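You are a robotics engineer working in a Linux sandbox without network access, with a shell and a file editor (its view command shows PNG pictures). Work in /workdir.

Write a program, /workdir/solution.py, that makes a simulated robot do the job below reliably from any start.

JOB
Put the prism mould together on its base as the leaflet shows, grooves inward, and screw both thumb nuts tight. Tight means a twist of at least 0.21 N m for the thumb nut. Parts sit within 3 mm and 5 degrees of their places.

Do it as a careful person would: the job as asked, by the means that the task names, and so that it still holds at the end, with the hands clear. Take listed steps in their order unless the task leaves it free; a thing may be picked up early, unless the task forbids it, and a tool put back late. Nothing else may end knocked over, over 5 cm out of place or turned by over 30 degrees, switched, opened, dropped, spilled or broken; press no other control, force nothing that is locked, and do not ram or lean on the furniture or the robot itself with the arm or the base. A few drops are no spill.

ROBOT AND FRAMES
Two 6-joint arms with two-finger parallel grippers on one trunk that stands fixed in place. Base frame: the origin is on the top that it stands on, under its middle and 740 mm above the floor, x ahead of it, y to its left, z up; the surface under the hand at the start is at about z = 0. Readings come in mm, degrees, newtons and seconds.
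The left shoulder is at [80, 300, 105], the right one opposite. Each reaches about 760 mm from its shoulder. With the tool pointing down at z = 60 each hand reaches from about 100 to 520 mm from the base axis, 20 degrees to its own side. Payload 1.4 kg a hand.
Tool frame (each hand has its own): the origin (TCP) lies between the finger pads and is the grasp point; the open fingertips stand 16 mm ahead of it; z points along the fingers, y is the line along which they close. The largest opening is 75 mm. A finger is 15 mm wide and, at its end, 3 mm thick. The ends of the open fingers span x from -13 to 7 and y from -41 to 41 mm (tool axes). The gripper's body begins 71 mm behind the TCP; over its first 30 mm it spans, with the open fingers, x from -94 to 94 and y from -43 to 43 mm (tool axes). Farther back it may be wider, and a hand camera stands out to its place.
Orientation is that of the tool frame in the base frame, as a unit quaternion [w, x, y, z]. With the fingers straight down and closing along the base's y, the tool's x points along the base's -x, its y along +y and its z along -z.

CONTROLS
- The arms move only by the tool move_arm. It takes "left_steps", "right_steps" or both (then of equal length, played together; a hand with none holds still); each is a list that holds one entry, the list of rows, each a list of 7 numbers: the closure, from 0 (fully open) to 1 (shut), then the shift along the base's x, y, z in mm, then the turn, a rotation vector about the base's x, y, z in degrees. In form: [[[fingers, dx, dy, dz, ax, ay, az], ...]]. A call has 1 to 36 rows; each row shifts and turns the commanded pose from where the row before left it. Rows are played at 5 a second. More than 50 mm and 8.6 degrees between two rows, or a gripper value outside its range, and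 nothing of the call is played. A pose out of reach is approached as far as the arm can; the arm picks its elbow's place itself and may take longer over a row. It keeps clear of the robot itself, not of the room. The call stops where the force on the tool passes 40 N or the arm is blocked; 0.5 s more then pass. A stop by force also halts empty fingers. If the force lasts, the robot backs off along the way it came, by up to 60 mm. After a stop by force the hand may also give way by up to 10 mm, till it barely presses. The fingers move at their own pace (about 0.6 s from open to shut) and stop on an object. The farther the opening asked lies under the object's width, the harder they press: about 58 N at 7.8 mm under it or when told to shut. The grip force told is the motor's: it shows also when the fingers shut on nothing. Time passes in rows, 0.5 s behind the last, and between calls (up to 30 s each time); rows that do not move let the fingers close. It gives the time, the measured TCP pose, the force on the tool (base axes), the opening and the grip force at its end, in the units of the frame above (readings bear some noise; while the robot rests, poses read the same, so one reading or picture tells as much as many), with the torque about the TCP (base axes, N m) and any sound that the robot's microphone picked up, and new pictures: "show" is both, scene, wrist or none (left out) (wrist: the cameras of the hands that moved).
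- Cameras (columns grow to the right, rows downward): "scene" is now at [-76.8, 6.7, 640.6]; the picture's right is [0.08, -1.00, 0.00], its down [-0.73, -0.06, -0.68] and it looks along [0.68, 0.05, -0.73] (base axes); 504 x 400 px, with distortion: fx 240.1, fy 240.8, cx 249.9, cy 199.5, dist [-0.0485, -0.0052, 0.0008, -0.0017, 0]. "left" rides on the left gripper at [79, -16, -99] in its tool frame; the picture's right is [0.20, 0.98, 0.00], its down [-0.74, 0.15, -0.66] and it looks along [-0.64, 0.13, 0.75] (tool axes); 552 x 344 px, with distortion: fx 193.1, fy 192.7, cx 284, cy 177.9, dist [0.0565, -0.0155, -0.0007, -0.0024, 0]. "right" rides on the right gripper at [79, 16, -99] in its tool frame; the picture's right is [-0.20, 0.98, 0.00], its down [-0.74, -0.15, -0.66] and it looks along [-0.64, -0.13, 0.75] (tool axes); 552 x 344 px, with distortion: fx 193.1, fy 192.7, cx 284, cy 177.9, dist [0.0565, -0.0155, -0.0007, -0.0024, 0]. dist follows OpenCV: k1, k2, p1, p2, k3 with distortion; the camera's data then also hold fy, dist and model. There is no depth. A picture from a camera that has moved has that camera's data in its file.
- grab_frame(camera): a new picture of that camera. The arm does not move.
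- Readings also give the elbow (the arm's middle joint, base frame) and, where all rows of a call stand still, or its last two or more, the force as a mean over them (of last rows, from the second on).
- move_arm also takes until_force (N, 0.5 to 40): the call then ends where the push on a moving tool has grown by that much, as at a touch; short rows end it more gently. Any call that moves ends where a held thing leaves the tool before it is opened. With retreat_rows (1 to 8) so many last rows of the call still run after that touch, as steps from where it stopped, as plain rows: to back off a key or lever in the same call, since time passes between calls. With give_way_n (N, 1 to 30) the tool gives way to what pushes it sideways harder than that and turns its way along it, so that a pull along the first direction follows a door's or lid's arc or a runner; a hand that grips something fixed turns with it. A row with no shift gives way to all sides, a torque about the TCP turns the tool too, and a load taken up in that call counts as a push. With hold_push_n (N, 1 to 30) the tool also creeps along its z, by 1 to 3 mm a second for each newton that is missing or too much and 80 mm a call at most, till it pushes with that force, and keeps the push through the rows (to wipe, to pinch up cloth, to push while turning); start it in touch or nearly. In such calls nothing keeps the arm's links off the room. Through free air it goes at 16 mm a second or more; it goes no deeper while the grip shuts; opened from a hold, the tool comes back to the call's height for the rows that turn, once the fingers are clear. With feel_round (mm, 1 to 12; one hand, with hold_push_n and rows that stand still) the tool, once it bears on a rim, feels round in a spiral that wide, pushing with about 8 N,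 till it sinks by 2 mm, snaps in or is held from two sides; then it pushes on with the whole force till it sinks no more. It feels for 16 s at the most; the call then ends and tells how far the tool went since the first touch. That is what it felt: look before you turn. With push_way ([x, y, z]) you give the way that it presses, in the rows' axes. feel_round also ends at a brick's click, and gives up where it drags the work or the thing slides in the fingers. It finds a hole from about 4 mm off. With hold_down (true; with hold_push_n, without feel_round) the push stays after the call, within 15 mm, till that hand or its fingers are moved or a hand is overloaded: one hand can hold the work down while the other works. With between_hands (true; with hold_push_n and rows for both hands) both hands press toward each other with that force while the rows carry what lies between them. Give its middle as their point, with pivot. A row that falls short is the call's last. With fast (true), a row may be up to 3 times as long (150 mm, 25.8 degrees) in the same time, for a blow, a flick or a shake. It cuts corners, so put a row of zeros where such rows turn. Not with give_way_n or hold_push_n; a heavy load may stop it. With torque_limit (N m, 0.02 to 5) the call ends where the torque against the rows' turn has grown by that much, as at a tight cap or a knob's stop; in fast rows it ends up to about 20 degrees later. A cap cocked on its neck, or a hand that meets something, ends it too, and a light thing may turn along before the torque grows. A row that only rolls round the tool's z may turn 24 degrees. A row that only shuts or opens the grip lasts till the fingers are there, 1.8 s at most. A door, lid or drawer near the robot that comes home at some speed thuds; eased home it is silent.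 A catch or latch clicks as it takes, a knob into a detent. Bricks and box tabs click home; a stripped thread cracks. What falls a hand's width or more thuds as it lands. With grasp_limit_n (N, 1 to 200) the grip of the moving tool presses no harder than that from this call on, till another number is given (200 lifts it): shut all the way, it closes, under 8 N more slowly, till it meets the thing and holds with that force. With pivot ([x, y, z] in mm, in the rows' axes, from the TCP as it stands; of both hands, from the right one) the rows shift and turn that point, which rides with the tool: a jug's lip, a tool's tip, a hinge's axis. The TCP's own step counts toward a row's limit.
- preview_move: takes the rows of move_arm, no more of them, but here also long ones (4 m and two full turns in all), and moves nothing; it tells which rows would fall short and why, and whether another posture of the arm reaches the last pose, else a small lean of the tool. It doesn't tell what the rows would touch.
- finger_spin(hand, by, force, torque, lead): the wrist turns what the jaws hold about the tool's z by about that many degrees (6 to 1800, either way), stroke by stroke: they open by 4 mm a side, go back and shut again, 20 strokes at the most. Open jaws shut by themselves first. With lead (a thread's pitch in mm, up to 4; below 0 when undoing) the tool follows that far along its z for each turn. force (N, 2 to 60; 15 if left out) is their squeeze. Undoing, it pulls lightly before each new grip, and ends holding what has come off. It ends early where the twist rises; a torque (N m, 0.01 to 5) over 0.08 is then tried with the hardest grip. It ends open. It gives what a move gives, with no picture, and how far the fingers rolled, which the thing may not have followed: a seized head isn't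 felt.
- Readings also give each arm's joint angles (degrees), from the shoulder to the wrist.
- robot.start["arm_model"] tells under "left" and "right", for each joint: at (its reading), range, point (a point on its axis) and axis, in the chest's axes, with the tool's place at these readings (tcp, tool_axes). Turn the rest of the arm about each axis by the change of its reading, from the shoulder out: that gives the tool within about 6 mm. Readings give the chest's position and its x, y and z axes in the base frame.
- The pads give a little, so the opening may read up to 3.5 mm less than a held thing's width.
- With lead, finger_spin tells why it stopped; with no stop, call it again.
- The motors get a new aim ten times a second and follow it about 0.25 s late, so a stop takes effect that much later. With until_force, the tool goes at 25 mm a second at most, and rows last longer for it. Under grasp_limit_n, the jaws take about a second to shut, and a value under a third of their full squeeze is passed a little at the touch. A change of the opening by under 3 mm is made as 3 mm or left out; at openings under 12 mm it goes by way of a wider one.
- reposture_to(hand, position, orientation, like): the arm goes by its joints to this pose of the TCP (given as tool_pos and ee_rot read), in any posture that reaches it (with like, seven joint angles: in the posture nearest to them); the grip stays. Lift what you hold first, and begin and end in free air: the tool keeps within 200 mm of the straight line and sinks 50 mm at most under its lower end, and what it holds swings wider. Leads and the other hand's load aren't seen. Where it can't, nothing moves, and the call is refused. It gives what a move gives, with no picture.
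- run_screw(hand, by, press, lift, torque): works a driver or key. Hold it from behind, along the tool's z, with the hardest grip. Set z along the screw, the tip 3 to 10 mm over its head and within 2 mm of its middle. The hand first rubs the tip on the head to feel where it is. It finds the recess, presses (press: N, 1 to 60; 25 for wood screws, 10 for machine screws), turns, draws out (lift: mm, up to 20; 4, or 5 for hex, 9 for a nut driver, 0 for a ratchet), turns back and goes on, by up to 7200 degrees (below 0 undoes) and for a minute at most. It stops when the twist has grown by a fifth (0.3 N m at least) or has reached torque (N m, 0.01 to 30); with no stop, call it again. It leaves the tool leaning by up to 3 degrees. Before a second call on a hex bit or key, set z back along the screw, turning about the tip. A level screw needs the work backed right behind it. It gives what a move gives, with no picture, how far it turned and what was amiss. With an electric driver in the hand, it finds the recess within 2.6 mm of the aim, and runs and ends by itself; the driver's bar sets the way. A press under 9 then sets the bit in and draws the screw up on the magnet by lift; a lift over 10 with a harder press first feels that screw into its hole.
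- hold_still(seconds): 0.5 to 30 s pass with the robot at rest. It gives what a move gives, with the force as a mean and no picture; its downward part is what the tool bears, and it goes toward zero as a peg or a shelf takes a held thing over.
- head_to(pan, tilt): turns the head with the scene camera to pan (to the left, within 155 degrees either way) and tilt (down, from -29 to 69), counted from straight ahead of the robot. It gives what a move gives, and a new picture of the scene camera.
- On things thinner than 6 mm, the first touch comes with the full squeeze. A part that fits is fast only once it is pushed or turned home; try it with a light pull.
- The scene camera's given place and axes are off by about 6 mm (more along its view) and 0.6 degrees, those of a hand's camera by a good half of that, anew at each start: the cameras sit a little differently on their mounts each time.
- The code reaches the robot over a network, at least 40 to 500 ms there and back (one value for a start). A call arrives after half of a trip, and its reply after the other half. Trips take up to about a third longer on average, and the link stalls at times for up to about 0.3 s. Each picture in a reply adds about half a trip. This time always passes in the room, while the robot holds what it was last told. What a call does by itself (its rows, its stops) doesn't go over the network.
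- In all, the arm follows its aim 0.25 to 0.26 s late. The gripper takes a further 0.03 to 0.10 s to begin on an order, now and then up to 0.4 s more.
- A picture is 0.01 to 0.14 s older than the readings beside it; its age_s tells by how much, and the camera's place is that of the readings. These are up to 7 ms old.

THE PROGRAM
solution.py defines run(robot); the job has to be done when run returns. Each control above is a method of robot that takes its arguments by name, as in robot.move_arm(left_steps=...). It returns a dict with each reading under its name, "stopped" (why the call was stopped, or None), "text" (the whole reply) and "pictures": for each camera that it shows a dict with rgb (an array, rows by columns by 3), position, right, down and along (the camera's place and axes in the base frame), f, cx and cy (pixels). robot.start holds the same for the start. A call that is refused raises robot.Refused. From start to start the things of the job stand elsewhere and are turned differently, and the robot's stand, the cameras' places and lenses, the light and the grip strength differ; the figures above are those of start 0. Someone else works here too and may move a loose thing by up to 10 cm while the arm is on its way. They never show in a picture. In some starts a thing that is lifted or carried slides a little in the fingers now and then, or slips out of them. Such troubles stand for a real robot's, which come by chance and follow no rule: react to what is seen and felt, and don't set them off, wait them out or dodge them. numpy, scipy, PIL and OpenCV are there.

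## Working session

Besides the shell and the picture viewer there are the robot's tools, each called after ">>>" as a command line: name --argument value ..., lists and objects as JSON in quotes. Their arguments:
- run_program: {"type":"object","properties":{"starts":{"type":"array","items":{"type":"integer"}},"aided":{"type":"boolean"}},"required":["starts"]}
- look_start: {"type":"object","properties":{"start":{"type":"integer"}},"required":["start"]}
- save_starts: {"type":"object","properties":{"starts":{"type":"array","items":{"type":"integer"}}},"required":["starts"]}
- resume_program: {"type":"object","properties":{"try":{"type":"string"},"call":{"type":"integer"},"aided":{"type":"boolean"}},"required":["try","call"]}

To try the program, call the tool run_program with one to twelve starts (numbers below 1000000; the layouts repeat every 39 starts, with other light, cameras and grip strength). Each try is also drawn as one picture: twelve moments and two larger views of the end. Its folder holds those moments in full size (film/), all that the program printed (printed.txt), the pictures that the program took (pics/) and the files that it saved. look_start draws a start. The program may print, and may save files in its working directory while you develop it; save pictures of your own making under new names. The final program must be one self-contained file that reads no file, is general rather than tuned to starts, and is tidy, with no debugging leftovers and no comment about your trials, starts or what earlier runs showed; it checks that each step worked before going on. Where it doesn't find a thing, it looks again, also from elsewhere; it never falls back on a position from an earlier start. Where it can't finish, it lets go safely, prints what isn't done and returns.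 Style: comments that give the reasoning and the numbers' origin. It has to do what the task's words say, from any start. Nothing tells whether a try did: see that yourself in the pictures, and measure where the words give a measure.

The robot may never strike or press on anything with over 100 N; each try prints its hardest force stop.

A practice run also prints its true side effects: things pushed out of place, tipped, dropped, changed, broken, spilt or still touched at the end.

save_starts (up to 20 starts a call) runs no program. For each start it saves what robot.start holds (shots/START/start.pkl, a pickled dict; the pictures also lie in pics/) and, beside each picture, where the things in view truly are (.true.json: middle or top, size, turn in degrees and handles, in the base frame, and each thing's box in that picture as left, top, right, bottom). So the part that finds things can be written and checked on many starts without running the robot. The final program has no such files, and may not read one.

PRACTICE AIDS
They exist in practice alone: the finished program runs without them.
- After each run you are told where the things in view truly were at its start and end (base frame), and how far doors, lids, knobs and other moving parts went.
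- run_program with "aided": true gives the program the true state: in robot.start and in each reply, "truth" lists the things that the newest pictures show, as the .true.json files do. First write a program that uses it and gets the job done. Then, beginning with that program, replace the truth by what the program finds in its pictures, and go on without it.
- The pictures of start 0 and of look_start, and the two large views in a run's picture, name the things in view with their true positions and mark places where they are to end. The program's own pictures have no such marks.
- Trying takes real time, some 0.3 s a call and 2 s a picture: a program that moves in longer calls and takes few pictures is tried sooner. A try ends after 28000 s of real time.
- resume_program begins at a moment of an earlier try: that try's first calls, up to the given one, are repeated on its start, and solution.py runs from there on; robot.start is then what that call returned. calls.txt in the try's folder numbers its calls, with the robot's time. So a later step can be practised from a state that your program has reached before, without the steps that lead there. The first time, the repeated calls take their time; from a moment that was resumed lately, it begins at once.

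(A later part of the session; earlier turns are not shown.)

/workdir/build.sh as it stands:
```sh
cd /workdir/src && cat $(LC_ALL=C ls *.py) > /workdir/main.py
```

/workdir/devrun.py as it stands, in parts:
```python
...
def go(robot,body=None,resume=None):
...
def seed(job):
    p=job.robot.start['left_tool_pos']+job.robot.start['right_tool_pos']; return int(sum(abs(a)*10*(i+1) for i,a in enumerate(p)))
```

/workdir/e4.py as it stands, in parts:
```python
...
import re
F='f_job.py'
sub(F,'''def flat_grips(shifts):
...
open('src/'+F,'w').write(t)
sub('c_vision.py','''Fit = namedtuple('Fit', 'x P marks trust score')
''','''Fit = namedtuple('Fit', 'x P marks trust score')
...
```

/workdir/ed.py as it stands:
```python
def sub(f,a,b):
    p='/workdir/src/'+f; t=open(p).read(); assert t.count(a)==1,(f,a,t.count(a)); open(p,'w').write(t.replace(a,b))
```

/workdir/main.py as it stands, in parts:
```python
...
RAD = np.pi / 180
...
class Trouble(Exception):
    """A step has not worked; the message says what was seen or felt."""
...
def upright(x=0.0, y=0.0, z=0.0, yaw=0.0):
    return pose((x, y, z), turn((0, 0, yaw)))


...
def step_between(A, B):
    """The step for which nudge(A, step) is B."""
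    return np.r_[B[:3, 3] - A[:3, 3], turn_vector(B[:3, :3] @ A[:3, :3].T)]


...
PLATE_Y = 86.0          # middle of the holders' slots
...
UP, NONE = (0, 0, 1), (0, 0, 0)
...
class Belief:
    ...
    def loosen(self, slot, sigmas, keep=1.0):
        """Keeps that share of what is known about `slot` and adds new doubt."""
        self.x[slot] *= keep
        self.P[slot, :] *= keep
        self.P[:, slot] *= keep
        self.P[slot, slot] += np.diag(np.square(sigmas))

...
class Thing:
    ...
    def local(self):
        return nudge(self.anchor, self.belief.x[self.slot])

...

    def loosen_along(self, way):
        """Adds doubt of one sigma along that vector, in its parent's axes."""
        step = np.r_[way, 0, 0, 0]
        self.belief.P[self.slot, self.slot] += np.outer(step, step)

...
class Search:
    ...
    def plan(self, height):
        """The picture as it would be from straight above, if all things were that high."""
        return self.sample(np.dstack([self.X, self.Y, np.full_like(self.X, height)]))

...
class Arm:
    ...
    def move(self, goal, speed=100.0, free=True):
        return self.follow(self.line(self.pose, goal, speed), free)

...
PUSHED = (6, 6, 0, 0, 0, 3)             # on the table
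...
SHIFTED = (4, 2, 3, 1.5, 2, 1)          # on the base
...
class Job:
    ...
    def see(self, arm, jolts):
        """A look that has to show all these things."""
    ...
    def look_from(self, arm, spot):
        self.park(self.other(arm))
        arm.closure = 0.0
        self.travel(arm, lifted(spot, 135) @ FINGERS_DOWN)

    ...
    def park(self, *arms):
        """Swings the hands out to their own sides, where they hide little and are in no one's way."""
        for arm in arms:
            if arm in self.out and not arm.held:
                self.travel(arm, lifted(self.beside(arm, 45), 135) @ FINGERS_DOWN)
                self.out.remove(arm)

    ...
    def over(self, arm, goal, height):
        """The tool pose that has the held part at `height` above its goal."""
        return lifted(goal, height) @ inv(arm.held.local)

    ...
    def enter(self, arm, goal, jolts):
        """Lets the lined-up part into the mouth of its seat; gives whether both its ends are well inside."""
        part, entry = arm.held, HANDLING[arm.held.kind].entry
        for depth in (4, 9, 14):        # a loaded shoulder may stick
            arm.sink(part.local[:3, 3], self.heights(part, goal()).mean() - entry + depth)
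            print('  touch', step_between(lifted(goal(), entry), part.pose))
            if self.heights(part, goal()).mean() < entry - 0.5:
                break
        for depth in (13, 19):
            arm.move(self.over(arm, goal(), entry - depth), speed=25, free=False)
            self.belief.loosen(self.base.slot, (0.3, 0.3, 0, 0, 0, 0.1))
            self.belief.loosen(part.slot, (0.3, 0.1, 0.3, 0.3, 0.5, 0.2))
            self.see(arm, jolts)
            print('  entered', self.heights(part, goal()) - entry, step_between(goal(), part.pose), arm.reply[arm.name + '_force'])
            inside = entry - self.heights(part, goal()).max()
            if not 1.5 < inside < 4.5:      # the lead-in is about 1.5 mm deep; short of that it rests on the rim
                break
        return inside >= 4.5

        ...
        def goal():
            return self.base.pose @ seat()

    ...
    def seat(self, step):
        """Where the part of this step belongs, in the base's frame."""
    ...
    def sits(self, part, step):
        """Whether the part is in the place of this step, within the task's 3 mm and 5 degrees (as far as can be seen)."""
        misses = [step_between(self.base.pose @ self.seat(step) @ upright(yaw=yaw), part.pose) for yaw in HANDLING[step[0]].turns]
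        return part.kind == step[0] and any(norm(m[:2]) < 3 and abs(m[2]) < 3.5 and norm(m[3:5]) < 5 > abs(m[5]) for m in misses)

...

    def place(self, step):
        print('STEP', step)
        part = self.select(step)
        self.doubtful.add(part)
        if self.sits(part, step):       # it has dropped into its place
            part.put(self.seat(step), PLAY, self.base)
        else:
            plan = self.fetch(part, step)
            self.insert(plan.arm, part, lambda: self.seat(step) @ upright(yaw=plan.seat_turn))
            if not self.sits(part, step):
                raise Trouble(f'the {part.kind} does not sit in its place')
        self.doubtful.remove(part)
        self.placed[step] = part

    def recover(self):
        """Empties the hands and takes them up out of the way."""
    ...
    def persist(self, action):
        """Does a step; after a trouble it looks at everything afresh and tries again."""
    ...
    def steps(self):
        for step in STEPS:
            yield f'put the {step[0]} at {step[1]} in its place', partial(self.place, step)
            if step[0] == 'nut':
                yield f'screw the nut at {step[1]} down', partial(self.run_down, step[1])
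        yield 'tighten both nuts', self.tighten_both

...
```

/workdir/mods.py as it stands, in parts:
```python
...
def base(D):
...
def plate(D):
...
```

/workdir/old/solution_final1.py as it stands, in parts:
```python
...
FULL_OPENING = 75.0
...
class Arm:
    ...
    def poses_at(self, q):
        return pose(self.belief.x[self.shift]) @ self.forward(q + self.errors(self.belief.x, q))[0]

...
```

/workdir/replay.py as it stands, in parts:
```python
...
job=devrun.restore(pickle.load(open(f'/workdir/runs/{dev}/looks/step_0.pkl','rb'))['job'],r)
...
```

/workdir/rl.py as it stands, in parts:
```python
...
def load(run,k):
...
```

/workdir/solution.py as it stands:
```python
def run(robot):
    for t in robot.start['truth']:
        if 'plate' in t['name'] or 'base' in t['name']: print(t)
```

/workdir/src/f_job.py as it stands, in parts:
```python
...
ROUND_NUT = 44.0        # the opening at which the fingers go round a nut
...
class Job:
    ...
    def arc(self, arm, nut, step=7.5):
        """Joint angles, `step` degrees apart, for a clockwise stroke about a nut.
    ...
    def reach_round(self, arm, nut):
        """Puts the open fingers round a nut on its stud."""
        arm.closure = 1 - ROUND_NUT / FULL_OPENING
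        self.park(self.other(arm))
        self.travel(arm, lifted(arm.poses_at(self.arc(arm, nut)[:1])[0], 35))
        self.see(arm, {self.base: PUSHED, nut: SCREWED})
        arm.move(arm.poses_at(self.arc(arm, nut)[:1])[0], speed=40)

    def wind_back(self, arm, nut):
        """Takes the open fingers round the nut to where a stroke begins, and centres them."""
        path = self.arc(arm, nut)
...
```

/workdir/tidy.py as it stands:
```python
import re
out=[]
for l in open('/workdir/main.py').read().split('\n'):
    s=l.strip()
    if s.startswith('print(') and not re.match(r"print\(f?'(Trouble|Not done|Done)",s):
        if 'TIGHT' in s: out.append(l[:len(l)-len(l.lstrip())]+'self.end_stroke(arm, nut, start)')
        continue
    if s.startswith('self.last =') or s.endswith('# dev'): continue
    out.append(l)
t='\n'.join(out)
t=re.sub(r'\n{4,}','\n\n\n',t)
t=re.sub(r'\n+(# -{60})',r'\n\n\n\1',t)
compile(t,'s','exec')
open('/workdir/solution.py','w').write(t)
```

```bash
cd /workdir && python - <<'E'
from ed import sub
sub('c_vision.py','''    def loosen_along(self, way):
        """Adds doubt of one sigma along that vector, in its parent's axes."""
        step = np.r_[way, 0, 0, 0]
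''','''    def loosen_along(self, way=NONE, about=NONE):
        """Adds doubt of one sigma in a single motion: a shift, and a turn about its parent's origin."""
        step = np.r_[way + np.cross(about, self.local[:3, 3]) * RAD, about]
''')
sub('f_job.py','''        for depth in (13, 19):
            arm.move(self.over(arm, goal(), entry - depth), speed=25, free=False)
            self.belief.loosen(self.base.slot, (0.3, 0.3, 0, 0, 0, 0.1))
            self.belief.loosen(part.slot, (0.3, 0.1, 0.3, 0.3, 0.5, 0.2))
''','''        for depth, give in ((13, 0.5), (19, 1.5)):      # pushed up at one end, it turns between the pads
            arm.move(self.over(arm, goal(), entry - depth), speed=25, free=False)
            self.belief.loosen(self.base.slot, (0.3, 0.3, 0, 0, 0, 0.1))
            self.belief.loosen(part.slot, (0.3, 0.1, 0.3, 0.3, 0.2, 0.2))
            part.loosen_along(about=(0, give, 0))
''')
sub('f_job.py','''            self.insert(plan.arm, part, lambda: self.seat(step) @ upright(yaw=plan.seat_turn))
            if not self.sits(part, step):
                raise Trouble(f'the {part.kind} does not sit in its place')
''','''            self.insert(plan.arm, part, lambda: self.seat(step) @ upright(yaw=plan.seat_turn))
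        if part.kind == 'plate':
            self.look_across(part, step[1])
        if not self.sits(part, step):
            raise Trouble(f'the {part.kind} does not sit in its place')
''')
sub('f_job.py','''    def place(self, step):
''','''    def look_across(self, plate, side):
        """Looks at a plate from the side. Seen along its length, it would not show that an end rests on its stop."""
        arm = self.left if side > 0 else self.right
        self.look_from(arm, self.base.pose @ upright(0, (PLATE_Y + 20) * side, 0, -90 * side))
        self.see(arm, {self.base: PUSHED, plate: SHIFTED})
        print('  across', step_between(self.seat(('plate', side)), plate.local), plate.match)

    def place(self, step):
''')
E
sh build.sh; python replay.py 034_start89 035_start89 1; grep -E "PIC|PLACED|jolt|Trouble" /tmp/rp/dev.txt | cut -c1-190
cat > misseat.py <<'E'
import sys; sys.path.insert(0,'/workdir')
import devrun, main
from main import *
from dv import truth_things
def body(job):
    s=devrun.seed(job); todo={1:(3.2,-3.2)[s%2],-1:(3.2,-3.2)[s//2%2]}
    _insert,_enter=Job.insert,Job.enter
    def insert(self,arm,part,seat):
        side=int(np.sign(seat()[1,3])); dx=todo.pop(side,0) if part.kind=='plate' else 0
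        if not dx: return _insert(self,arm,part,seat)
        main.print('FORCED MISSEAT',side,dx)
        def enter(*a): _enter(*a); return True
        Job.enter=enter; _lower=Job.lower
        def lower(*a): _lower(*a); return True
        Job.lower=lower; _let=Job.let_go; off=[dx]
        def let_go(*a): _let(*a); off[0]=0
        Job.let_go=let_go
        try: _insert(self,arm,part,lambda: upright(off[0])@seat())
        finally: Job.enter,Job.lower,Job.let_go=_enter,_lower,_let
        main.print('  TRUE',[(t['centre'],t['tilt']) for t in job.robot.truth if 'plate' in t['name']])
    Job.insert=insert
    for name,action in list(job.steps())[:3]: job.persist(action)
    job.recover(); job.park(*job.arms)
def run(robot): devrun.go(robot,body)
E
cp misseat.py solution.py
```

```text
  PIC 32 [15.22 -9.49 42.   -0.12 -0.41  0.23] ends [42.67 41.34] local [ 0.01 -0.56  0.24  0.13 -0.1  -0.28] base [315.57  36.21]
      jolt base [-1.38 -1.23  0.    0.   -0.   -0.22] 95.4 132.7
  PIC 34 [-0.25  0.54 13.98  0.13  0.54  0.48] ends [13.1  14.86] local [-0.02 -0.54  0.27  0.17 -0.15 -0.34] base [314.2   34.97]
  PIC -52 [-3.04  0.21  6.92 -0.6   0.23  0.11] ends [6.48 7.36] local [-0.01 -0.53  0.32  0.19 -0.12 -0.38] base [314.28  34.11]
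  PIC -55 [-2.87  0.12  3.58 -0.8   0.98  0.03] ends [1.89 5.27] local [-0.19 -0.5   0.12  0.29  0.8  -0.29] base [314.22  33.78]
      jolt base [-0.5   1.64  0.   -0.    0.   -0.3 ] 119.3 128.7
  PIC 59 [-2.1  -0.35 18.29  0.15  0.23  0.6 ] ends [17.92 18.66] local [-0.05 -0.5   0.11  0.28  1.03 -0.29] base [313.72  35.43]
  PIC 70 [ 0.22 -1.71 16.55 -0.28 -0.01 -0.07] ends [16.54 16.55] local [ 0.04 -0.5   0.06  0.27  1.14 -0.3 ] base [313.83  35.37]
  PIC -84 [-1.98  0.21  5.79 -0.29 -0.    0.05] ends [5.77 5.81] local [ 0.11 -0.49  0.04  0.27  1.41 -0.29] base [313.96  34.61]
  PIC -86 [-2.24  0.24  2.95 -0.51  0.78 -0.1 ] ends [1.62 4.28] local [ 0.09 -0.48 -0.12  0.32  2.26 -0.2 ] base [313.8   34.21]
  PLACED [-0.74  0.62  0.   -0.01  0.03 -0.1 ] ends [-0.04  0.04] 0.8188017175510333
```

>>> run_program --starts '[89,68,87,93]' --aided true

```text
start 89: the program ran to its end; ended at 451 s after 202 calls; force stops 0; side effects: none; picture: runs/038_start89/film.png
truly, at the start (base frame, mm): prism mould base middle [309.0, 38.0, 51.0], turned -87.0 degrees; mould wall middle [290.0, 326.0, 24.0], turned -90.0 degrees; mould wall middle [340.0, 334.0, 24.0], turned -90.0 degrees; mould wall middle [390.0, 326.0, 24.0], turned -90.0 degrees; mould wall middle [440.0, 334.0, 24.0], turned -90.0 degrees; grooved end plate middle [240.0, 330.0, 24.0], turned 0.0 degrees; grooved end plate middle [238.0, -280.0, 24.0], turned 0.0 degrees; filling hopper middle [398.0, -280.0, 18.0], turned -90.0 degrees; spacer collar middle [283.0, -180.0, 16.0], turned -90.0 degrees; spacer collar middle [283.0, -245.0, 16.0], turned -90.0 degrees; thumb nut middle [283.0, -315.0, 12.0], turned -90.0 degrees; thumb nut middle [283.0, -380.0, 12.0], turned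 -90.0 degrees; wall tray middle [345.0, 330.0, 6.0], turned -90.0 degrees; hopper tray middle [345.0, -280.0, 6.0], turned -90.0 degrees; prism mould leaflet middle [605.0, 40.0, 133.0], turned -90.0 degrees
truly, at the end (base frame, mm): prism mould base middle [309.0, 38.0, 51.0], turned -87.0 degrees; mould wall middle [290.0, 326.0, 24.0], turned -90.0 degrees; mould wall middle [340.0, 334.0, 24.0], turned -90.0 degrees; mould wall middle [384.0, 41.0, 30.0], turned 93.0 degrees; mould wall middle [440.0, 334.0, 24.0], turned -90.0 degrees; grooved end plate middle [305.0, 124.0, 30.0], turned 93.0 degrees; grooved end plate middle [314.0, -48.0, 30.0], turned -87.0 degrees; filling hopper middle [398.0, -280.0, 18.0], turned -90.0 degrees; spacer collar middle [283.0, -180.0, 16.0], turned -90.0 degrees; spacer collar middle [283.0, -245.0, 16.0], turned -90.0 degrees; thumb nut middle [283.0, -315.0, 12.0], turned -90.0 degrees; thumb nut middle [283.0, -380.0, 12.0], turned -90.0 degrees; wall tray middle [345.0, 330.0, 6.0], turned -90.0 degrees; hopper tray middle [345.0, -280.0, 6.0], turned -90.0 degrees; chest of test sheets this monday drawer middle [375.0, -766.0, 24.0], slid to 0.0 (shut 0.0, open 260.0); delivery note middle [440.0, -765.0, 122.0], its own corners [[327.0, -704.0, 122.0], [345.0, -851.0, 122.0], [553.0, -826.0, 122.0], [535.0, -679.0, 122.0]], 100% lying open
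truly, parts that move: chest of test sheets this monday drawer slides from 0 (shut) to 260 (open) mm: 0 at the start, 0 to 0 on the way, 0 at the end
c49 Trouble: the plate does not sit in its place

start 68: the program ran to its end; ended at 510 s after 229 calls; force stops 0; side effects: none; picture: runs/038_start68/film.png
truly, at the start (base frame, mm): prism mould base middle [327.0, 52.0, 51.0], turned -94.0 degrees; mould wall middle [290.0, 326.0, 24.0], turned -90.0 degrees; mould wall middle [340.0, 334.0, 24.0], turned -90.0 degrees; mould wall middle [390.0, 326.0, 24.0], turned -90.0 degrees; mould wall middle [440.0, 334.0, 24.0], turned -90.0 degrees; grooved end plate middle [240.0, 330.0, 24.0], turned 0.0 degrees; grooved end plate middle [238.0, -280.0, 24.0], turned 0.0 degrees; filling hopper middle [398.0, -280.0, 18.0], turned -90.0 degrees; spacer collar middle [283.0, -180.0, 16.0], turned -90.0 degrees; spacer collar middle [283.0, -245.0, 16.0], turned -90.0 degrees; thumb nut middle [283.0, -315.0, 12.0], turned -90.0 degrees; thumb nut middle [283.0, -380.0, 12.0], turned -90.0 degrees; wall tray middle [345.0, 330.0, 6.0], turned -90.0 degrees; hopper tray middle [345.0, -280.0, 6.0], turned -90.0 degrees; prism mould leaflet middle [602.0, 51.0, 133.0], turned -91.0 degrees
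truly, at the end (base frame, mm): prism mould base middle [327.0, 52.0, 51.0], turned -94.0 degrees; mould wall middle [290.0, 326.0, 24.0], turned -90.0 degrees; mould wall middle [340.0, 334.0, 24.0], turned -90.0 degrees; mould wall middle [402.0, 48.0, 30.0], turned 87.0 degrees; mould wall middle [440.0, 334.0, 24.0], turned -90.0 degrees; grooved end plate middle [333.0, 138.0, 30.0], turned 86.0 degrees; grooved end plate middle [322.0, -33.0, 30.0], turned -94.0 degrees; filling hopper middle [398.0, -280.0, 18.0], turned -90.0 degrees; spacer collar middle [283.0, -180.0, 16.0], turned -90.0 degrees; spacer collar middle [283.0, -245.0, 16.0], turned -90.0 degrees; thumb nut middle [283.0, -315.0, 12.0], turned -90.0 degrees; thumb nut middle [283.0, -380.0, 12.0], turned -90.0 degrees; wall tray middle [345.0, 330.0, 6.0], turned -90.0 degrees; hopper tray middle [345.0, -280.0, 6.0], turned -90.0 degrees; chest of test sheets this monday drawer middle [375.0, -766.0, 24.0], slid to 0.0 (shut 0.0, open 260.0); delivery note middle [440.0, -765.0, 122.0], its own corners [[327.0, -704.0, 122.0], [345.0, -851.0, 122.0], [553.0, -826.0, 122.0], [535.0, -679.0, 122.0]], 100% lying open
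truly, parts that move: chest of test sheets this monday drawer slides from 0 (shut) to 260 (open) mm: 0 at the start, 0 to 0 on the way, 0 at the end
c54 Trouble: the plate does not sit in its place
c151 Trouble: the plate does not sit in its place

start 87: the program ran to its end; ended at 451 s after 183 calls; force stops 0; side effects: none; picture: runs/038_start87/film.png
truly, at the start (base frame, mm): prism mould base middle [268.0, 83.0, 51.0], turned -95.0 degrees; mould wall middle [240.0, 376.0, 24.0], turned -90.0 degrees; mould wall middle [290.0, 384.0, 24.0], turned -90.0 degrees; mould wall middle [340.0, 376.0, 24.0], turned -90.0 degrees; mould wall middle [390.0, 384.0, 24.0], turned -90.0 degrees; grooved end plate middle [190.0, 380.0, 24.0], turned 0.0 degrees; grooved end plate middle [188.0, -230.0, 24.0], turned 0.0 degrees; filling hopper middle [348.0, -230.0, 18.0], turned -90.0 degrees; spacer collar middle [227.0, -112.0, 16.0], turned 35.0 degrees; spacer collar middle [233.0, -195.0, 16.0], turned -90.0 degrees; thumb nut middle [233.0, -265.0, 12.0], turned -90.0 degrees; thumb nut middle [233.0, -330.0, 12.0], turned -90.0 degrees; hopper tray middle [295.0, -230.0, 6.0], turned -90.0 degrees; wall tray middle [295.0, 380.0, 6.0], turned -90.0 degrees; prism mould leaflet middle [555.0, 90.0, 133.0], turned -90.0 degrees; platform scale tare button middle [790.0, -343.0, -5.0], slid to -0.0 (shut 0.0, open 2.0)
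truly, at the end (base frame, mm): prism mould base middle [268.0, 83.0, 51.0], turned -95.0 degrees; mould wall middle [240.0, 376.0, 24.0], turned -90.0 degrees; mould wall middle [290.0, 384.0, 24.0], turned -90.0 degrees; mould wall middle [342.0, 77.0, 30.0], turned 85.0 degrees; mould wall middle [390.0, 384.0, 24.0], turned -90.0 degrees; grooved end plate middle [276.0, 169.0, 30.0], turned 85.0 degrees; grooved end plate middle [260.0, -3.0, 30.0], turned -95.0 degrees; filling hopper middle [348.0, -230.0, 18.0], turned -90.0 degrees; spacer collar middle [227.0, -112.0, 16.0], turned 35.0 degrees; spacer collar middle [233.0, -195.0, 16.0], turned -90.0 degrees; thumb nut middle [233.0, -265.0, 12.0], turned -90.0 degrees; thumb nut middle [233.0, -330.0, 12.0], turned -90.0 degrees; wall tray middle [295.0, 380.0, 6.0], turned -90.0 degrees; hopper tray middle [295.0, -230.0, 6.0], turned -90.0 degrees; chest of test sheets this monday drawer middle [325.0, -716.0, 24.0], slid to 0.0 (shut 0.0, open 260.0); delivery note middle [390.0, -715.0, 122.0], its own corners [[277.0, -654.0, 122.0], [295.0, -801.0, 122.0], [503.0, -776.0, 122.0], [485.0, -629.0, 122.0]], 100% lying open
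truly, parts that move: platform scale tare button slides from 0 (shut) to 2 (open) mm: -0 at the start, -0 to -0 on the way, -0 at the end; chest of test sheets this monday drawer slides from 0 (shut) to 260 (open) mm: 0 at the start, 0 to 0 on the way, 0 at the end
c97 Trouble: the plate does not sit in its place

start 93: the program ran to its end; ended at 480 s after 207 calls; force stops 0; side effects: none; picture: runs/038_start93/film.png
truly, at the start (base frame, mm): prism mould base middle [347.0, 81.0, 51.0], turned -85.0 degrees; mould wall middle [290.0, 376.0, 24.0], turned -90.0 degrees; mould wall middle [340.0, 384.0, 24.0], turned -90.0 degrees; mould wall middle [390.0, 376.0, 24.0], turned -90.0 degrees; mould wall middle [440.0, 384.0, 24.0], turned -90.0 degrees; grooved end plate middle [240.0, 380.0, 24.0], turned 0.0 degrees; grooved end plate middle [238.0, -230.0, 24.0], turned 0.0 degrees; filling hopper middle [398.0, -230.0, 18.0], turned -90.0 degrees; spacer collar middle [283.0, -130.0, 16.0], turned -90.0 degrees; spacer collar middle [283.0, -195.0, 16.0], turned -90.0 degrees; thumb nut middle [283.0, -265.0, 12.0], turned -90.0 degrees; thumb nut middle [283.0, -330.0, 12.0], turned -90.0 degrees; hopper tray middle [345.0, -230.0, 6.0], turned -90.0 degrees; wall tray middle [345.0, 380.0, 6.0], turned -90.0 degrees; prism mould leaflet middle [605.0, 90.0, 133.0], turned -90.0 degrees; delivery note middle [440.0, -715.0, 122.0], its own corners [[327.0, -654.0, 122.0], [345.0, -801.0, 122.0], [553.0, -776.0, 122.0], [535.0, -629.0, 122.0]], 100% lying open
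truly, at the end (base frame, mm): prism mould base middle [347.0, 81.0, 51.0], turned -85.0 degrees; mould wall middle [290.0, 376.0, 24.0], turned -90.0 degrees; mould wall middle [340.0, 384.0, 24.0], turned -90.0 degrees; mould wall middle [422.0, 87.0, 30.0], turned 95.0 degrees; mould wall middle [440.0, 384.0, 24.0], turned -90.0 degrees; grooved end plate middle [339.0, 167.0, 30.0], turned 95.0 degrees; grooved end plate middle [355.0, -5.0, 30.0], turned -85.0 degrees; filling hopper middle [398.0, -230.0, 18.0], turned -90.0 degrees; spacer collar middle [283.0, -130.0, 16.0], turned -90.0 degrees; spacer collar middle [283.0, -195.0, 16.0], turned -90.0 degrees; thumb nut middle [283.0, -265.0, 12.0], turned -90.0 degrees; thumb nut middle [283.0, -330.0, 12.0], turned -90.0 degrees; wall tray middle [345.0, 380.0, 6.0], turned -90.0 degrees; hopper tray middle [345.0, -230.0, 6.0], turned -90.0 degrees; chest of test sheets this monday drawer middle [375.0, -716.0, 24.0], slid to 0.0 (shut 0.0, open 260.0); delivery note middle [440.0, -715.0, 122.0], its own corners [[327.0, -654.0, 122.0], [345.0, -801.0, 122.0], [553.0, -776.0, 122.0], [535.0, -629.0, 122.0]], 100% lying open
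truly, parts that move: chest of test sheets this monday drawer slides from 0 (shut) to 260 (open) mm: 0 at the start, 0 to 0 on the way, 0 at the end
c46 Trouble: the plate does not sit in its place
c128 Trouble: the plate does not sit in its place
```

```bash
cd /workdir; for s in 89 68 87 93; do echo == $s; grep -E "FORCED|TRUE|across|placed|Trouble|entered|hunt|choose" runs/038_start$s/dev.txt | grep -v " wall " | cut -c1-150; done; grep -B2 across runs/038_start89/dev.txt | cut -c1-150
```

```text
== 89
choose left plate 0 0.8307565556964601 0.30307682211360343
choose right plate 11 1094.65315707148 1.8258140169408117
FORCED MISSEAT 1 -3.2
  entered [-5.48 -2.02] [-2.74  0.13  6.25 -0.54  1.01  0.08] [4.4, -3.0, 0.0]
  entered [-9.42 -1.66] [-3.67  0.06  4.46 -0.76  2.3   0.08] [4.6, 0.2, 5.8]
  placed [-5.    0.19  2.66  0.37  1.47 -0.18] 0.8539464560239906
  TRUE [([299.0, 123.0, 35.0], 3), ([238.0, -280.0, 24.0], 0)]
  across [-6.97 -0.16  5.05  0.42  2.7   0.01] 0.7897654758966423
Trouble: the plate does not sit in its place
hunt plate 91.4 None
choose left plate 1 1.6460471182744114 0.2897217189558385
choose right plate 11 0.6055943339191612 1.8254610096065376
  entered [-9.28 -8.87] [-0.02  0.23  0.92 -0.16  0.11  0.31] [3.1, -2.0, -5.0]
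  placed [ 0.03  0.28  0.    0.   -0.05  0.01] 0.8272986779523638
  across [-0.11  0.03  0.    0.   -0.02  0.07] 0.7720777610148984
choose left plate 12 1094.5893689468412 1.779547708013229
choose right plate 12 0.6821303685619888 0.344448419472835
FORCED MISSEAT -1 3.2
  entered [-8.36 -9.85] [-2.09 -0.58  0.89  0.31  0.47  0.03] [3.6, 4.0, -6.1]
  placed [ 0.59 -0.22  0.    0.   -0.04  0.05] 0.8535779548236633
  TRUE [([305.0, 124.0, 30.0], 0), ([314.0, -48.0, 30.0], 0)]
  across [ 0.51  0.06  0.    0.   -0.04 -0.1 ] 0.857605935760346
  entered [-14.49 -14.25] [ 0.13 -0.71 25.63  0.09 -0.04 -0.28] [3.5, -4.3, -3.8]
  placed [ 0.14  0.39 -0.   -0.01  0.01 -0.08] 0.8318295226126179
== 68
choose left plate 0 0.8169418809635232 0.2211847987825161
choose right plate 13 1093.1189142469902 1.0771289270765285
FORCED MISSEAT 1 3.2
  entered [-1.88 -9.61] [-0.75  0.37  4.26 -0.15 -2.33  0.26] [5.3, -0.5, 3.3]
  entered [-1.17 -7.25] [ 2.22 -0.75  5.79 -0.63 -1.8  -0.29] [-3.9, 1.4, -3.1]
  placed [ 8.19 -1.33  9.42  0.45 -0.66  0.2 ] 0.8247624617115977
  TRUE [([342.0, 137.0, 35.0], 3), ([238.0, -280.0, 24.0], 0)]
  across [ 8.86  0.99  9.32 -0.33 -0.92 -1.52] 0.7993588089503669
Trouble: the plate does not sit in its place
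hunt plate 70.4 plate
choose left plate 0 0.21831802731196276 0.22406995783809705
choose right plate 13 89.46228852245521 1.0776338094862208
  entered [ -9.39 -10.39] [-0.17  0.22  0.11  0.13 -0.31  0.08] [3.6, -2.5, -4.5]
  placed [ 0.88 -0.05 -0.   -0.    0.05 -0.05] 0.7789361023448964
  across [ 0.29 -0.33  0.   -0.    0.08 -0.09] 0.8506402611065284
choose left plate 12 1094.6108161226377 0.677593486358903
choose right plate 12 0.6334691248329428 0.4533961769382862
FORCED MISSEAT -1 -3.2
  entered [-1.64 -3.37] [-2.01 -0.33  7.5   0.69  0.48 -0.15] [5.1, 1.6, -1.1]
  entered [-2.05 -5.4 ] [-3.09 -0.49  6.27  0.78  0.96 -0.15] [3.4, 0.4, 0.5]
  placed [-5.68 -0.48  2.16 -0.11  0.89  0.09] 0.8597949780290618
  TRUE [([333.0, 138.0, 30.0], 0), ([315.0, -33.0, 35.0], 3)]
  across [-8.08  0.04  4.87 -0.24  3.01 -0.29] 0.8634123008467134
Trouble: the plate does not sit in its place
hunt plate 93.8 None
choose left plate 23 0.526410799269344 1.6968776362045181
choose right plate 13 5.758987236246793 0.4392447907628067
  entered [-10.27  -9.24] [ 0.47 -0.15  0.25  0.27 -0.33 -0.17] [2.5, 2.6, -5.2]
  placed [ 0.15  0.06  0.   -0.01  0.   -0.02] 0.8509664081515025
  across [ 0.04  0.36  0.   -0.02  0.02 -0.09] 0.8627742284797743
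  entered [-12.6  -12.84] [ 0.55  0.22 27.28 -0.06  0.34  0.01] [3.8, -3.8, -4.2]
  placed [ 0.35  0.22  0.   -0.    0.01  0.  ] 0.8439785837010934
== 87
choose left plate 0 1.0177603914195077 0.17847059504687465
choose right plate 13 1093.1084641476436 104.40854651707956
FORCED MISSEAT 1 3.2
  entered [-9.49 -8.5 ] [-2.26  0.59  1.01 -0.29  0.33  0.1 ] [1.3, -1.4, -4.1]
  placed [ 0.13  0.37  0.    0.   -0.05  0.01] 0.8629264403520526
  TRUE [([276.0, 169.0, 30.0], 0), ([188.0, -230.0, 24.0], 0)]
  across [-0.07  0.08  0.    0.01 -0.05  0.08] 0.7776476123323482
choose left plate 11 0.17016126321064476 293.53697525683634
choose right plate 12 0.4712816935572384 0.5167789531561708
FORCED MISSEAT -1 3.2
  entered [-4.12 -1.43] [-0.42  0.31  7.23 -0.08 -0.81  0.19] [2.0, 2.8, -1.0]
  placed [ 0.77 -0.09 -0.   -0.    0.09  0.07] 0.8082443003826164
  TRUE [([276.0, 169.0, 30.0], 0), ([262.0, -2.0, 35.0], 3)]
  across [ 2.75  0.58  5.81  0.   -2.49  0.25] 0.8712161306531669
Trouble: the plate does not sit in its place
hunt plate 94.8 None
choose left plate 12 0.9864538557347882 0.41421566848533325
choose right plate 12 1.0876808546299679 0.5136404770684553
  entered [-9.17 -9.74] [ 0.05 -0.03  0.55  0.15  0.16  0.16] [2.2, -3.0, -5.2]
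  placed [ 0.35 -0.23  0.    0.   -0.03  0.05] 0.8422762648425366
  across [ 0.28  0.    0.   -0.   -0.   -0.09] 0.8574613130058766
  entered [-15.3  -15.19] [-0.47  0.92 24.75  0.04  0.02 -0.05] [0.2, 0.3, -3.7]
  placed [-0.04  0.55 -0.   -0.01  0.    0.03] 0.8447784677192438
== 93
choose left plate 0 0.9618424819937073 0.26057443338556263
choose right plate 12 1093.1653798714442 1094.2379611134288
FORCED MISSEAT 1 3.2
  entered [-1.67 -7.25] [-0.85 -0.23  5.54 -0.35 -1.72  0.04] [2.3, -0.2, -1.7]
  entered [-1.26 -7.42] [ 2.01 -1.04  5.66 -0.52 -1.91 -0.2 ] [-6.2, 1.2, -1.1]
  placed [ 7.26 -0.5   3.09  0.68 -2.92 -0.38] 0.8453597633531369
  TRUE [([344.0, 166.0, 35.0], 3), ([238.0, -230.0, 24.0], 0)]
  across [ 5.84 -1.08  5.24  0.39 -2.29 -0.63] 0.7733058493521342
Trouble: the plate does not sit in its place
hunt plate 88.8 None
choose left plate 0 0.2629467505671741 0.260524761324815
choose right plate 0 1093.4640709516234 1093.4596156894038
  entered [-9.46 -9.76] [-0.46  0.13  0.39 -0.24 -0.11  0.18] [3.9, -1.6, -4.1]
  placed [ 0.74  0.07 -0.    0.03  0.04  0.01] 0.851095788896026
  across [ 0.06 -0.3   0.    0.04  0.05  0.01] 0.758197107095162
choose left plate 11 24.173657350300825 248.41009752173795
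choose right plate 12 0.5816298479055412 4.281635797114577
FORCED MISSEAT -1 3.2
  entered [-10.22  -2.03] [ 0.51 -0.02  3.87  0.64 -2.42  0.07] [4.4, 4.2, 0.8]
  entered [-7.42 -1.52] [ 0.55  0.15  5.53  0.22 -1.77 -0.02] [-6.5, -3.1, -1.8]
  placed [ 0.38 -0.26  0.    0.02 -0.01 -0.21] 0.7541232863601832
  TRUE [([339.0, 167.0, 30.0], 0), ([357.0, -4.0, 35.0], 3)]
  across [ 3.86  0.85  4.36 -0.43 -2.91  0.03] 0.8752411652869747
Trouble: the plate does not sit in its place
hunt plate 73.3 None
choose left plate 23 0.658776417180361 1.7333294437669484
choose right plate 23 0.49634677138503003 1.572653737769452
  entered [ -9.29 -10.29] [-0.46 -0.57  0.21 -0.07  0.3  -0.09] [-2.4, 1.3, 1.4]
  placed [ 0.22 -0.17  0.   -0.02  0.01  0.14] 0.8244410506302116
  across [ 0.18 -0.01  0.   -0.03  0.05  0.12] 0.8495944129510896
  entered [-16.   -15.13] [ 0.35  0.06 24.43  0.27  0.41  0.17] [4.7, -2.5, -4.5]
  placed [ 0.45 -0.33  0.    0.01  0.01 -0.09] 0.8272482198341004
  TRUE [([299.0, 123.0, 35.0], 3), ([238.0, -280.0, 24.0], 0)]
    [11 c49 t115 l] [-0.2 -0.2  0.1  0.1  0.  -0. ] | b279:0.80 p193:0.79 F103:0.90
  across [-6.97 -0.16  5.05  0.42  2.7   0.01] 0.7897654758966423
--
  placed [ 0.03  0.28  0.    0.   -0.05  0.01] 0.8272986779523638
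    [24 c104 t240 l] [-0.  -0.4 -0.4 -0.1  0.1 -0.2] | b283:0.84 p184:0.77 F103:0.89
  across [-0.11  0.03  0.    0.   -0.02  0.07] 0.7720777610148984
--
  TRUE [([305.0, 124.0, 30.0], 0), ([314.0, -48.0, 30.0], 0)]
    [33 c137 t315 r] [-0.6  0.7  0.2 -0.2  0.1  0.1] | b236:0.82 p128:0.76 p188:0.86 F104:0.83
  across [ 0.51  0.06  0.    0.   -0.04 -0.1 ] 0.857605935760346
```

```bash
cd /workdir && python - <<'E'
import cv2,numpy as np
a=cv2.imread('runs/038_start89/looks/024.jpg'); b=cv2.imread('runs/038_start89/looks/011.jpg')
cv2.imwrite('/tmp/a.png',np.vstack([a,b]))
E
cat runs/034_start136/printed.txt; grep -n "grab_frame\|reposture" runs/034_start136/calls.txt; ls runs/034_start136/pics/*scene.png; grep -n "grab_frame\|reposture" runs/034_start9[13]/calls.txt
```

```text
Trouble: stopped in row 6 (left hand): the held thing left the tool; the commanded pose is now the measured one
Trouble: the hopper does not go down to its seat
Trouble: stopped in row 10 (right hand): the held thing left the tool; the commanded pose is now the measured one
Trouble: the fingers closed to 7 mm on the nut
Trouble: the fingers closed to 7 mm on the nut
5:5 9.9 s grab_frame
155:155 338.1 s reposture_to
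158:158 344.3 s grab_frame
310:310 690.3 s grab_frame
330:330 743.0 s reposture_to
333:333 750.9 s grab_frame
842:842 1898.3 s grab_frame
893:893 2021.0 s grab_frame
runs/034_start136/pics/000_scene.png
runs/034_start136/pics/006_scene.png
runs/034_start136/pics/193_scene.png
runs/034_start136/pics/357_scene.png
runs/034_start136/pics/381_scene.png
runs/034_start136/pics/907_scene.png
runs/034_start136/pics/959_scene.png
runs/034_start91/calls.txt:5:5 9.5 s grab_frame
runs/034_start91/calls.txt:272:272 581.8 s grab_frame
runs/034_start93/calls.txt:5:5 9.8 s grab_frame
runs/034_start93/calls.txt:293:293 634.8 s grab_frame
```

View /tmp/a.png

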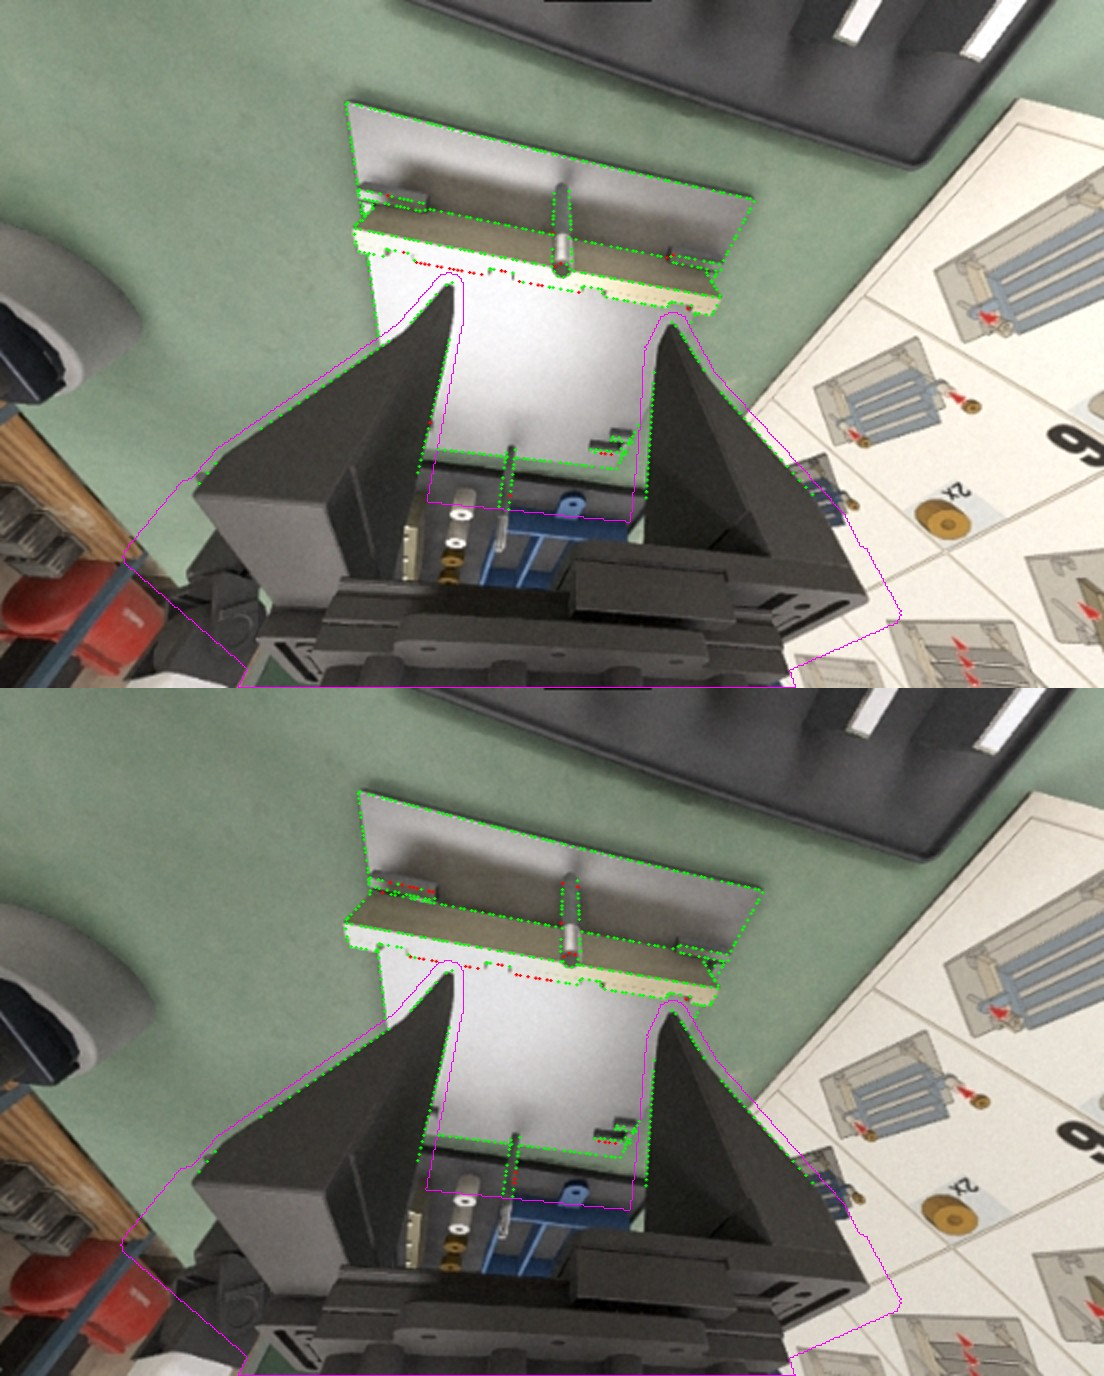

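```bash
cd /workdir && ls runs/034_start136/pics/*.png | xargs -n1 basename | awk -F_ '$1>870' | tr '\n' ' '; echo; sed -n '806,842p;868,941p' runs/034_start136/calls.txt | awk '{printf "%s:%s ",$1,$2}'; python - <<'E'
import cv2,glob,numpy as np,json
fs=[f for f in sorted(glob.glob('runs/034_start136/pics/*.png')) if int(f.split('/')[-1].split('_')[0])>870 and 'scene' not in f]
print()
for f in fs:
    d=json.load(open(f[:-3]+'json')); print(f.split('/')[-1],d['position'],d['along'])
E
```

```text
1001_left.png 896_left.png 899_left.png 907_scene.png 909_left.png 912_right.png 915_left.png 918_left.png 926_right.png 929_right.png 948_left.png 951_left.png 959_scene.png 961_left.png 964_right.png 967_left.png 970_left.png 977_right.png 980_right.png 998_left.png 
806:1841.0 807:1842.1 808:1843.2 809:1844.3 810:1845.4 811:1846.5 812:1847.6 813:1848.7 814:1849.8 815:1850.8 816:1851.9 817:1853.1 818:1854.1 819:1855.2 820:1856.3 821:1857.4 822:1858.5 823:1859.6 824:1860.7 825:1861.8 826:1862.9 827:1864.3 828:1866.4 829:1871.1 830:1875.7 831:1876.5 832:1880.4 833:1881.9 834:1882.8 835:1886.1 836:1887.6 837:1889.5 838:1891.0 839:1892.3 840:1893.8 841:1898.2 842:1898.3 868:1973.3 869:1974.5 870:1975.5 871:1976.7 872:1977.7 873:1978.8 874:1979.9 875:1981.0 876:1982.2 877:1983.3 878:1984.7 879:1986.8 880:1993.9 881:1998.3 882:1999.2 883:2003.4 884:2004.7 885:2005.6 886:2009.0 887:2010.5 888:2012.4 889:2013.9 890:2015.2 891:2016.7 892:2020.8 893:2021.0 894:2026.4 895:2027.3 896:2034.7 897:2039.9 898:2040.8 899:2048.2 900:2052.5 901:2053.4 902:2057.4 903:2058.8 904:2059.7 905:2062.8 906:2064.0 907:2065.4 908:2067.5 909:2071.8 910:2079.7 911:2080.6 912:2084.8 913:2086.1 914:2087.0 915:2090.2 916:2091.5 917:2092.6 918:2093.7 919:2094.8 920:2095.9 921:2097.0 922:2098.1 923:2099.2 924:2100.3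 925:2101.4 926:2102.5 927:2103.6 928:2104.5 929:2106.6 930:2113.7 931:2118.0 932:2118.9 933:2122.8 934:2124.3 935:2125.2 936:2128.2 937:2129.3 938:2130.2 939:2132.3 940:2133.6 941:2137.9 
1001_left.png [347.0, 95.0, 201.4] [-0.1846, 0.6048, -0.7747]
896_left.png [346.3, 93.8, 236.4] [-0.1999, 0.6012, -0.7737]
899_left.png [338.2, 96.7, 216.5] [-0.1827, 0.5981, -0.7803]
909_left.png [197.9, 96.3, 238.6] [0.5854, 0.1378, -0.799]
912_right.png [202.7, 6.1, 236.2] [0.6099, -0.19, -0.7694]
915_left.png [351.0, 95.1, 237.9] [-0.198, 0.6033, -0.7725]
918_left.png [349.2, 95.6, 203.5] [-0.1874, 0.6076, -0.7718]
926_right.png [393.3, -129.6, 229.4] [-0.5432, 0.3931, -0.7419]
929_right.png [394.2, -127.3, 195.0] [-0.5446, 0.3856, -0.7448]
948_left.png [344.7, 94.6, 235.6] [-0.1979, 0.6008, -0.7744]
951_left.png [339.1, 97.5, 215.9] [-0.1879, 0.6053, -0.7736]
961_left.png [196.7, 96.1, 237.9] [0.5759, 0.1354, -0.8062]
964_right.png [200.8, 5.9, 235.0] [0.608, -0.192, -0.7704]
967_left.png [350.2, 96.9, 236.1] [-0.2021, 0.6, -0.774]
970_left.png [348.2, 94.1, 200.5] [-0.1821, 0.6083, -0.7725]
977_right.png [394.0, -127.8, 229.5] [-0.5457, 0.392, -0.7406]
980_right.png [396.2, -126.3, 199.8] [-0.536, 0.3908, -0.7484]
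998_left.png [347.0, 94.6, 236.0] [-0.1954, 0.6019, -0.7743]
```

```bash
cd /workdir && python - <<'E'
import cv2,glob,numpy as np
ims=[]
for f in ('896','899','948','951','967','970'):
    im=cv2.imread(f'runs/034_start136/pics/{f}_left.png'); cv2.putText(im,f,(5,20),0,0.6,(0,0,255),2); ims.append(im)
cv2.imwrite('/tmp/a.png',np.vstack([np.hstack(ims[i:i+2]) for i in range(0,6,2)]))
E
```

```text
(no output)
```

View /tmp/a.png

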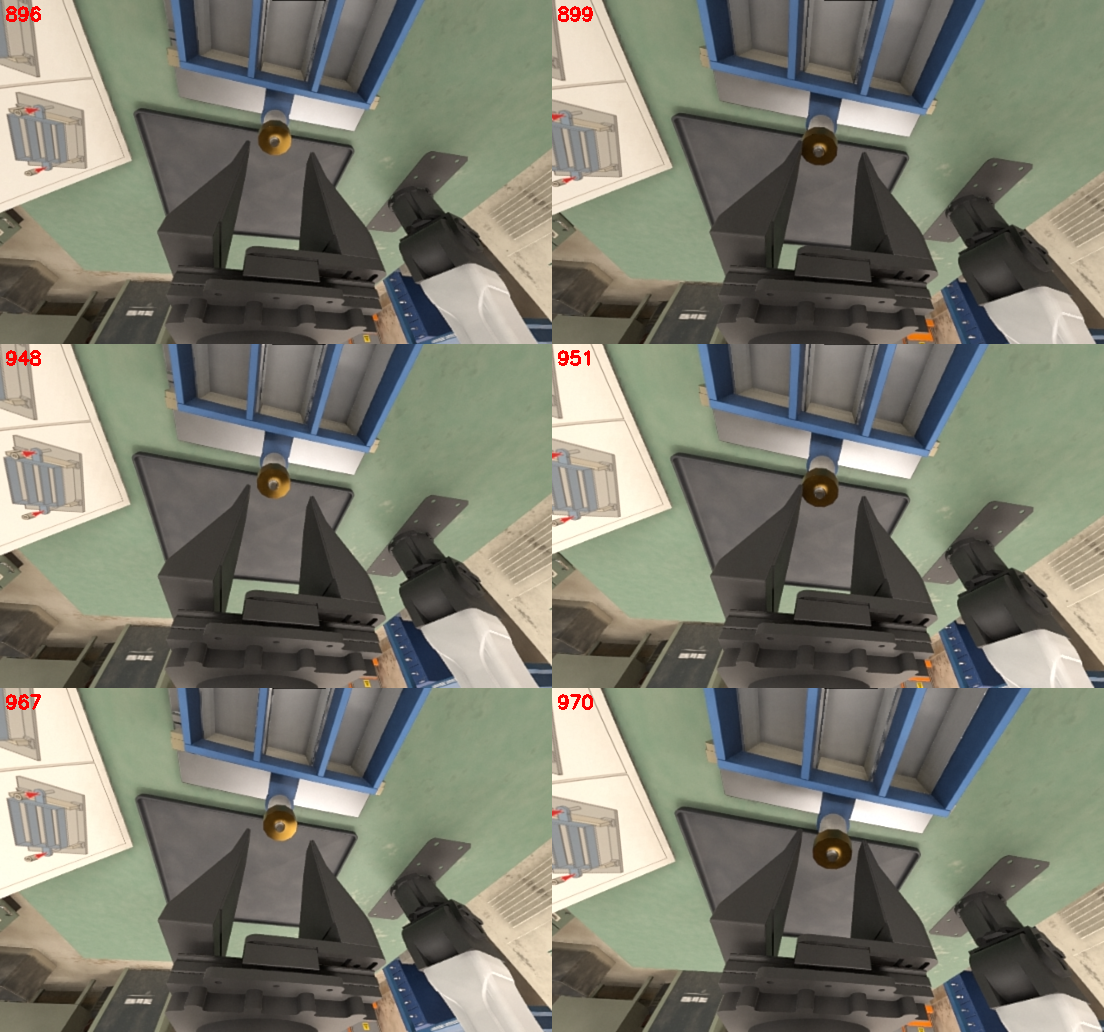

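```bash
cd /workdir && grep -n "def reach_round" -A9 src/f_job.py && python - <<'E'
from ed import sub
sub('f_job.py','''        """Puts the open fingers round a nut on its stud."""
        arm.closure = 1 - ROUND_NUT / FULL_OPENING
''','''        """Puts the fingers round a nut on its stud, wide open at first: friction can take them 9 mm aside."""
        arm.closure = 1 - (ROUND_NUT + 14) / FULL_OPENING
''')
sub('f_job.py','''        arm.move(arm.poses_at(self.arc(arm, nut)[:1])[0], speed=40)

''','''        arm.move(arm.poses_at(self.arc(arm, nut)[:1])[0], speed=40)
        arm.closure = 1 - ROUND_NUT / FULL_OPENING

''')
E
sh build.sh && python tidy.py && python -c "import solution; print('ok')" && diff old/solution_final1.py solution.py; cp solution.py old/solution_final2.py
```

```text
573:    def reach_round(self, arm, nut):
574-        """Puts the open fingers round a nut on its stud."""
575-        arm.closure = 1 - ROUND_NUT / FULL_OPENING
576-        self.park(self.other(arm))
577-        self.travel(arm, lifted(arm.poses_at(self.arc(arm, nut)[:1])[0], 35))
578-        self.see(arm, {self.base: PUSHED, nut: SCREWED})
579-        arm.move(arm.poses_at(self.arc(arm, nut)[:1])[0], speed=40)
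580-
581-    def wind_back(self, arm, nut):
582-        """Takes the open fingers round the nut to where a stroke begins, and centres them."""
ok
416,418c416,418
<     def loosen_along(self, way):
<         """Adds doubt of one sigma along that vector, in its parent's axes."""
<         step = np.r_[way, 0, 0, 0]
---
>     def loosen_along(self, way=NONE, about=NONE):
>         """Adds doubt of one sigma in a single motion: a shift, and a turn about its parent's origin."""
>         step = np.r_[way + np.cross(about, self.local[:3, 3]) * RAD, about]
1597c1597
<         for depth in (13, 19):
---
>         for depth, give in ((13, 0.5), (19, 1.5)):      # pushed up at one end, it turns between the pads
1600c1600,1601
<             self.belief.loosen(part.slot, (0.3, 0.1, 0.3, 0.3, 0.5, 0.2))
---
>             self.belief.loosen(part.slot, (0.3, 0.1, 0.3, 0.3, 0.2, 0.2))
>             part.loosen_along(about=(0, give, 0))
1709,1710c1710,1711
<         """Puts the open fingers round a nut on its stud."""
<         arm.closure = 1 - ROUND_NUT / FULL_OPENING
---
>         """Puts the fingers round a nut on its stud, wide open at first: friction can take them 9 mm aside."""
>         arm.closure = 1 - (ROUND_NUT + 14) / FULL_OPENING
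1714a1716
>         arm.closure = 1 - ROUND_NUT / FULL_OPENING
1911a1914,1919
>     def look_across(self, plate, side):
>         """Looks at a plate from the side. Seen along its length, it would not show that an end rests on its stop."""
>         arm = self.left if side > 0 else self.right
>         self.look_from(arm, self.base.pose @ upright(0, (PLATE_Y + 20) * side, 0, -90 * side))
>         self.see(arm, {self.base: PUSHED, plate: SHIFTED})
> 
1920,1921c1928,1931
<             if not self.sits(part, step):
<                 raise Trouble(f'the {part.kind} does not sit in its place')
---
>         if part.kind == 'plate':
>             self.look_across(part, step[1])
>         if not self.sits(part, step):
>             raise Trouble(f'the {part.kind} does not sit in its place')
```

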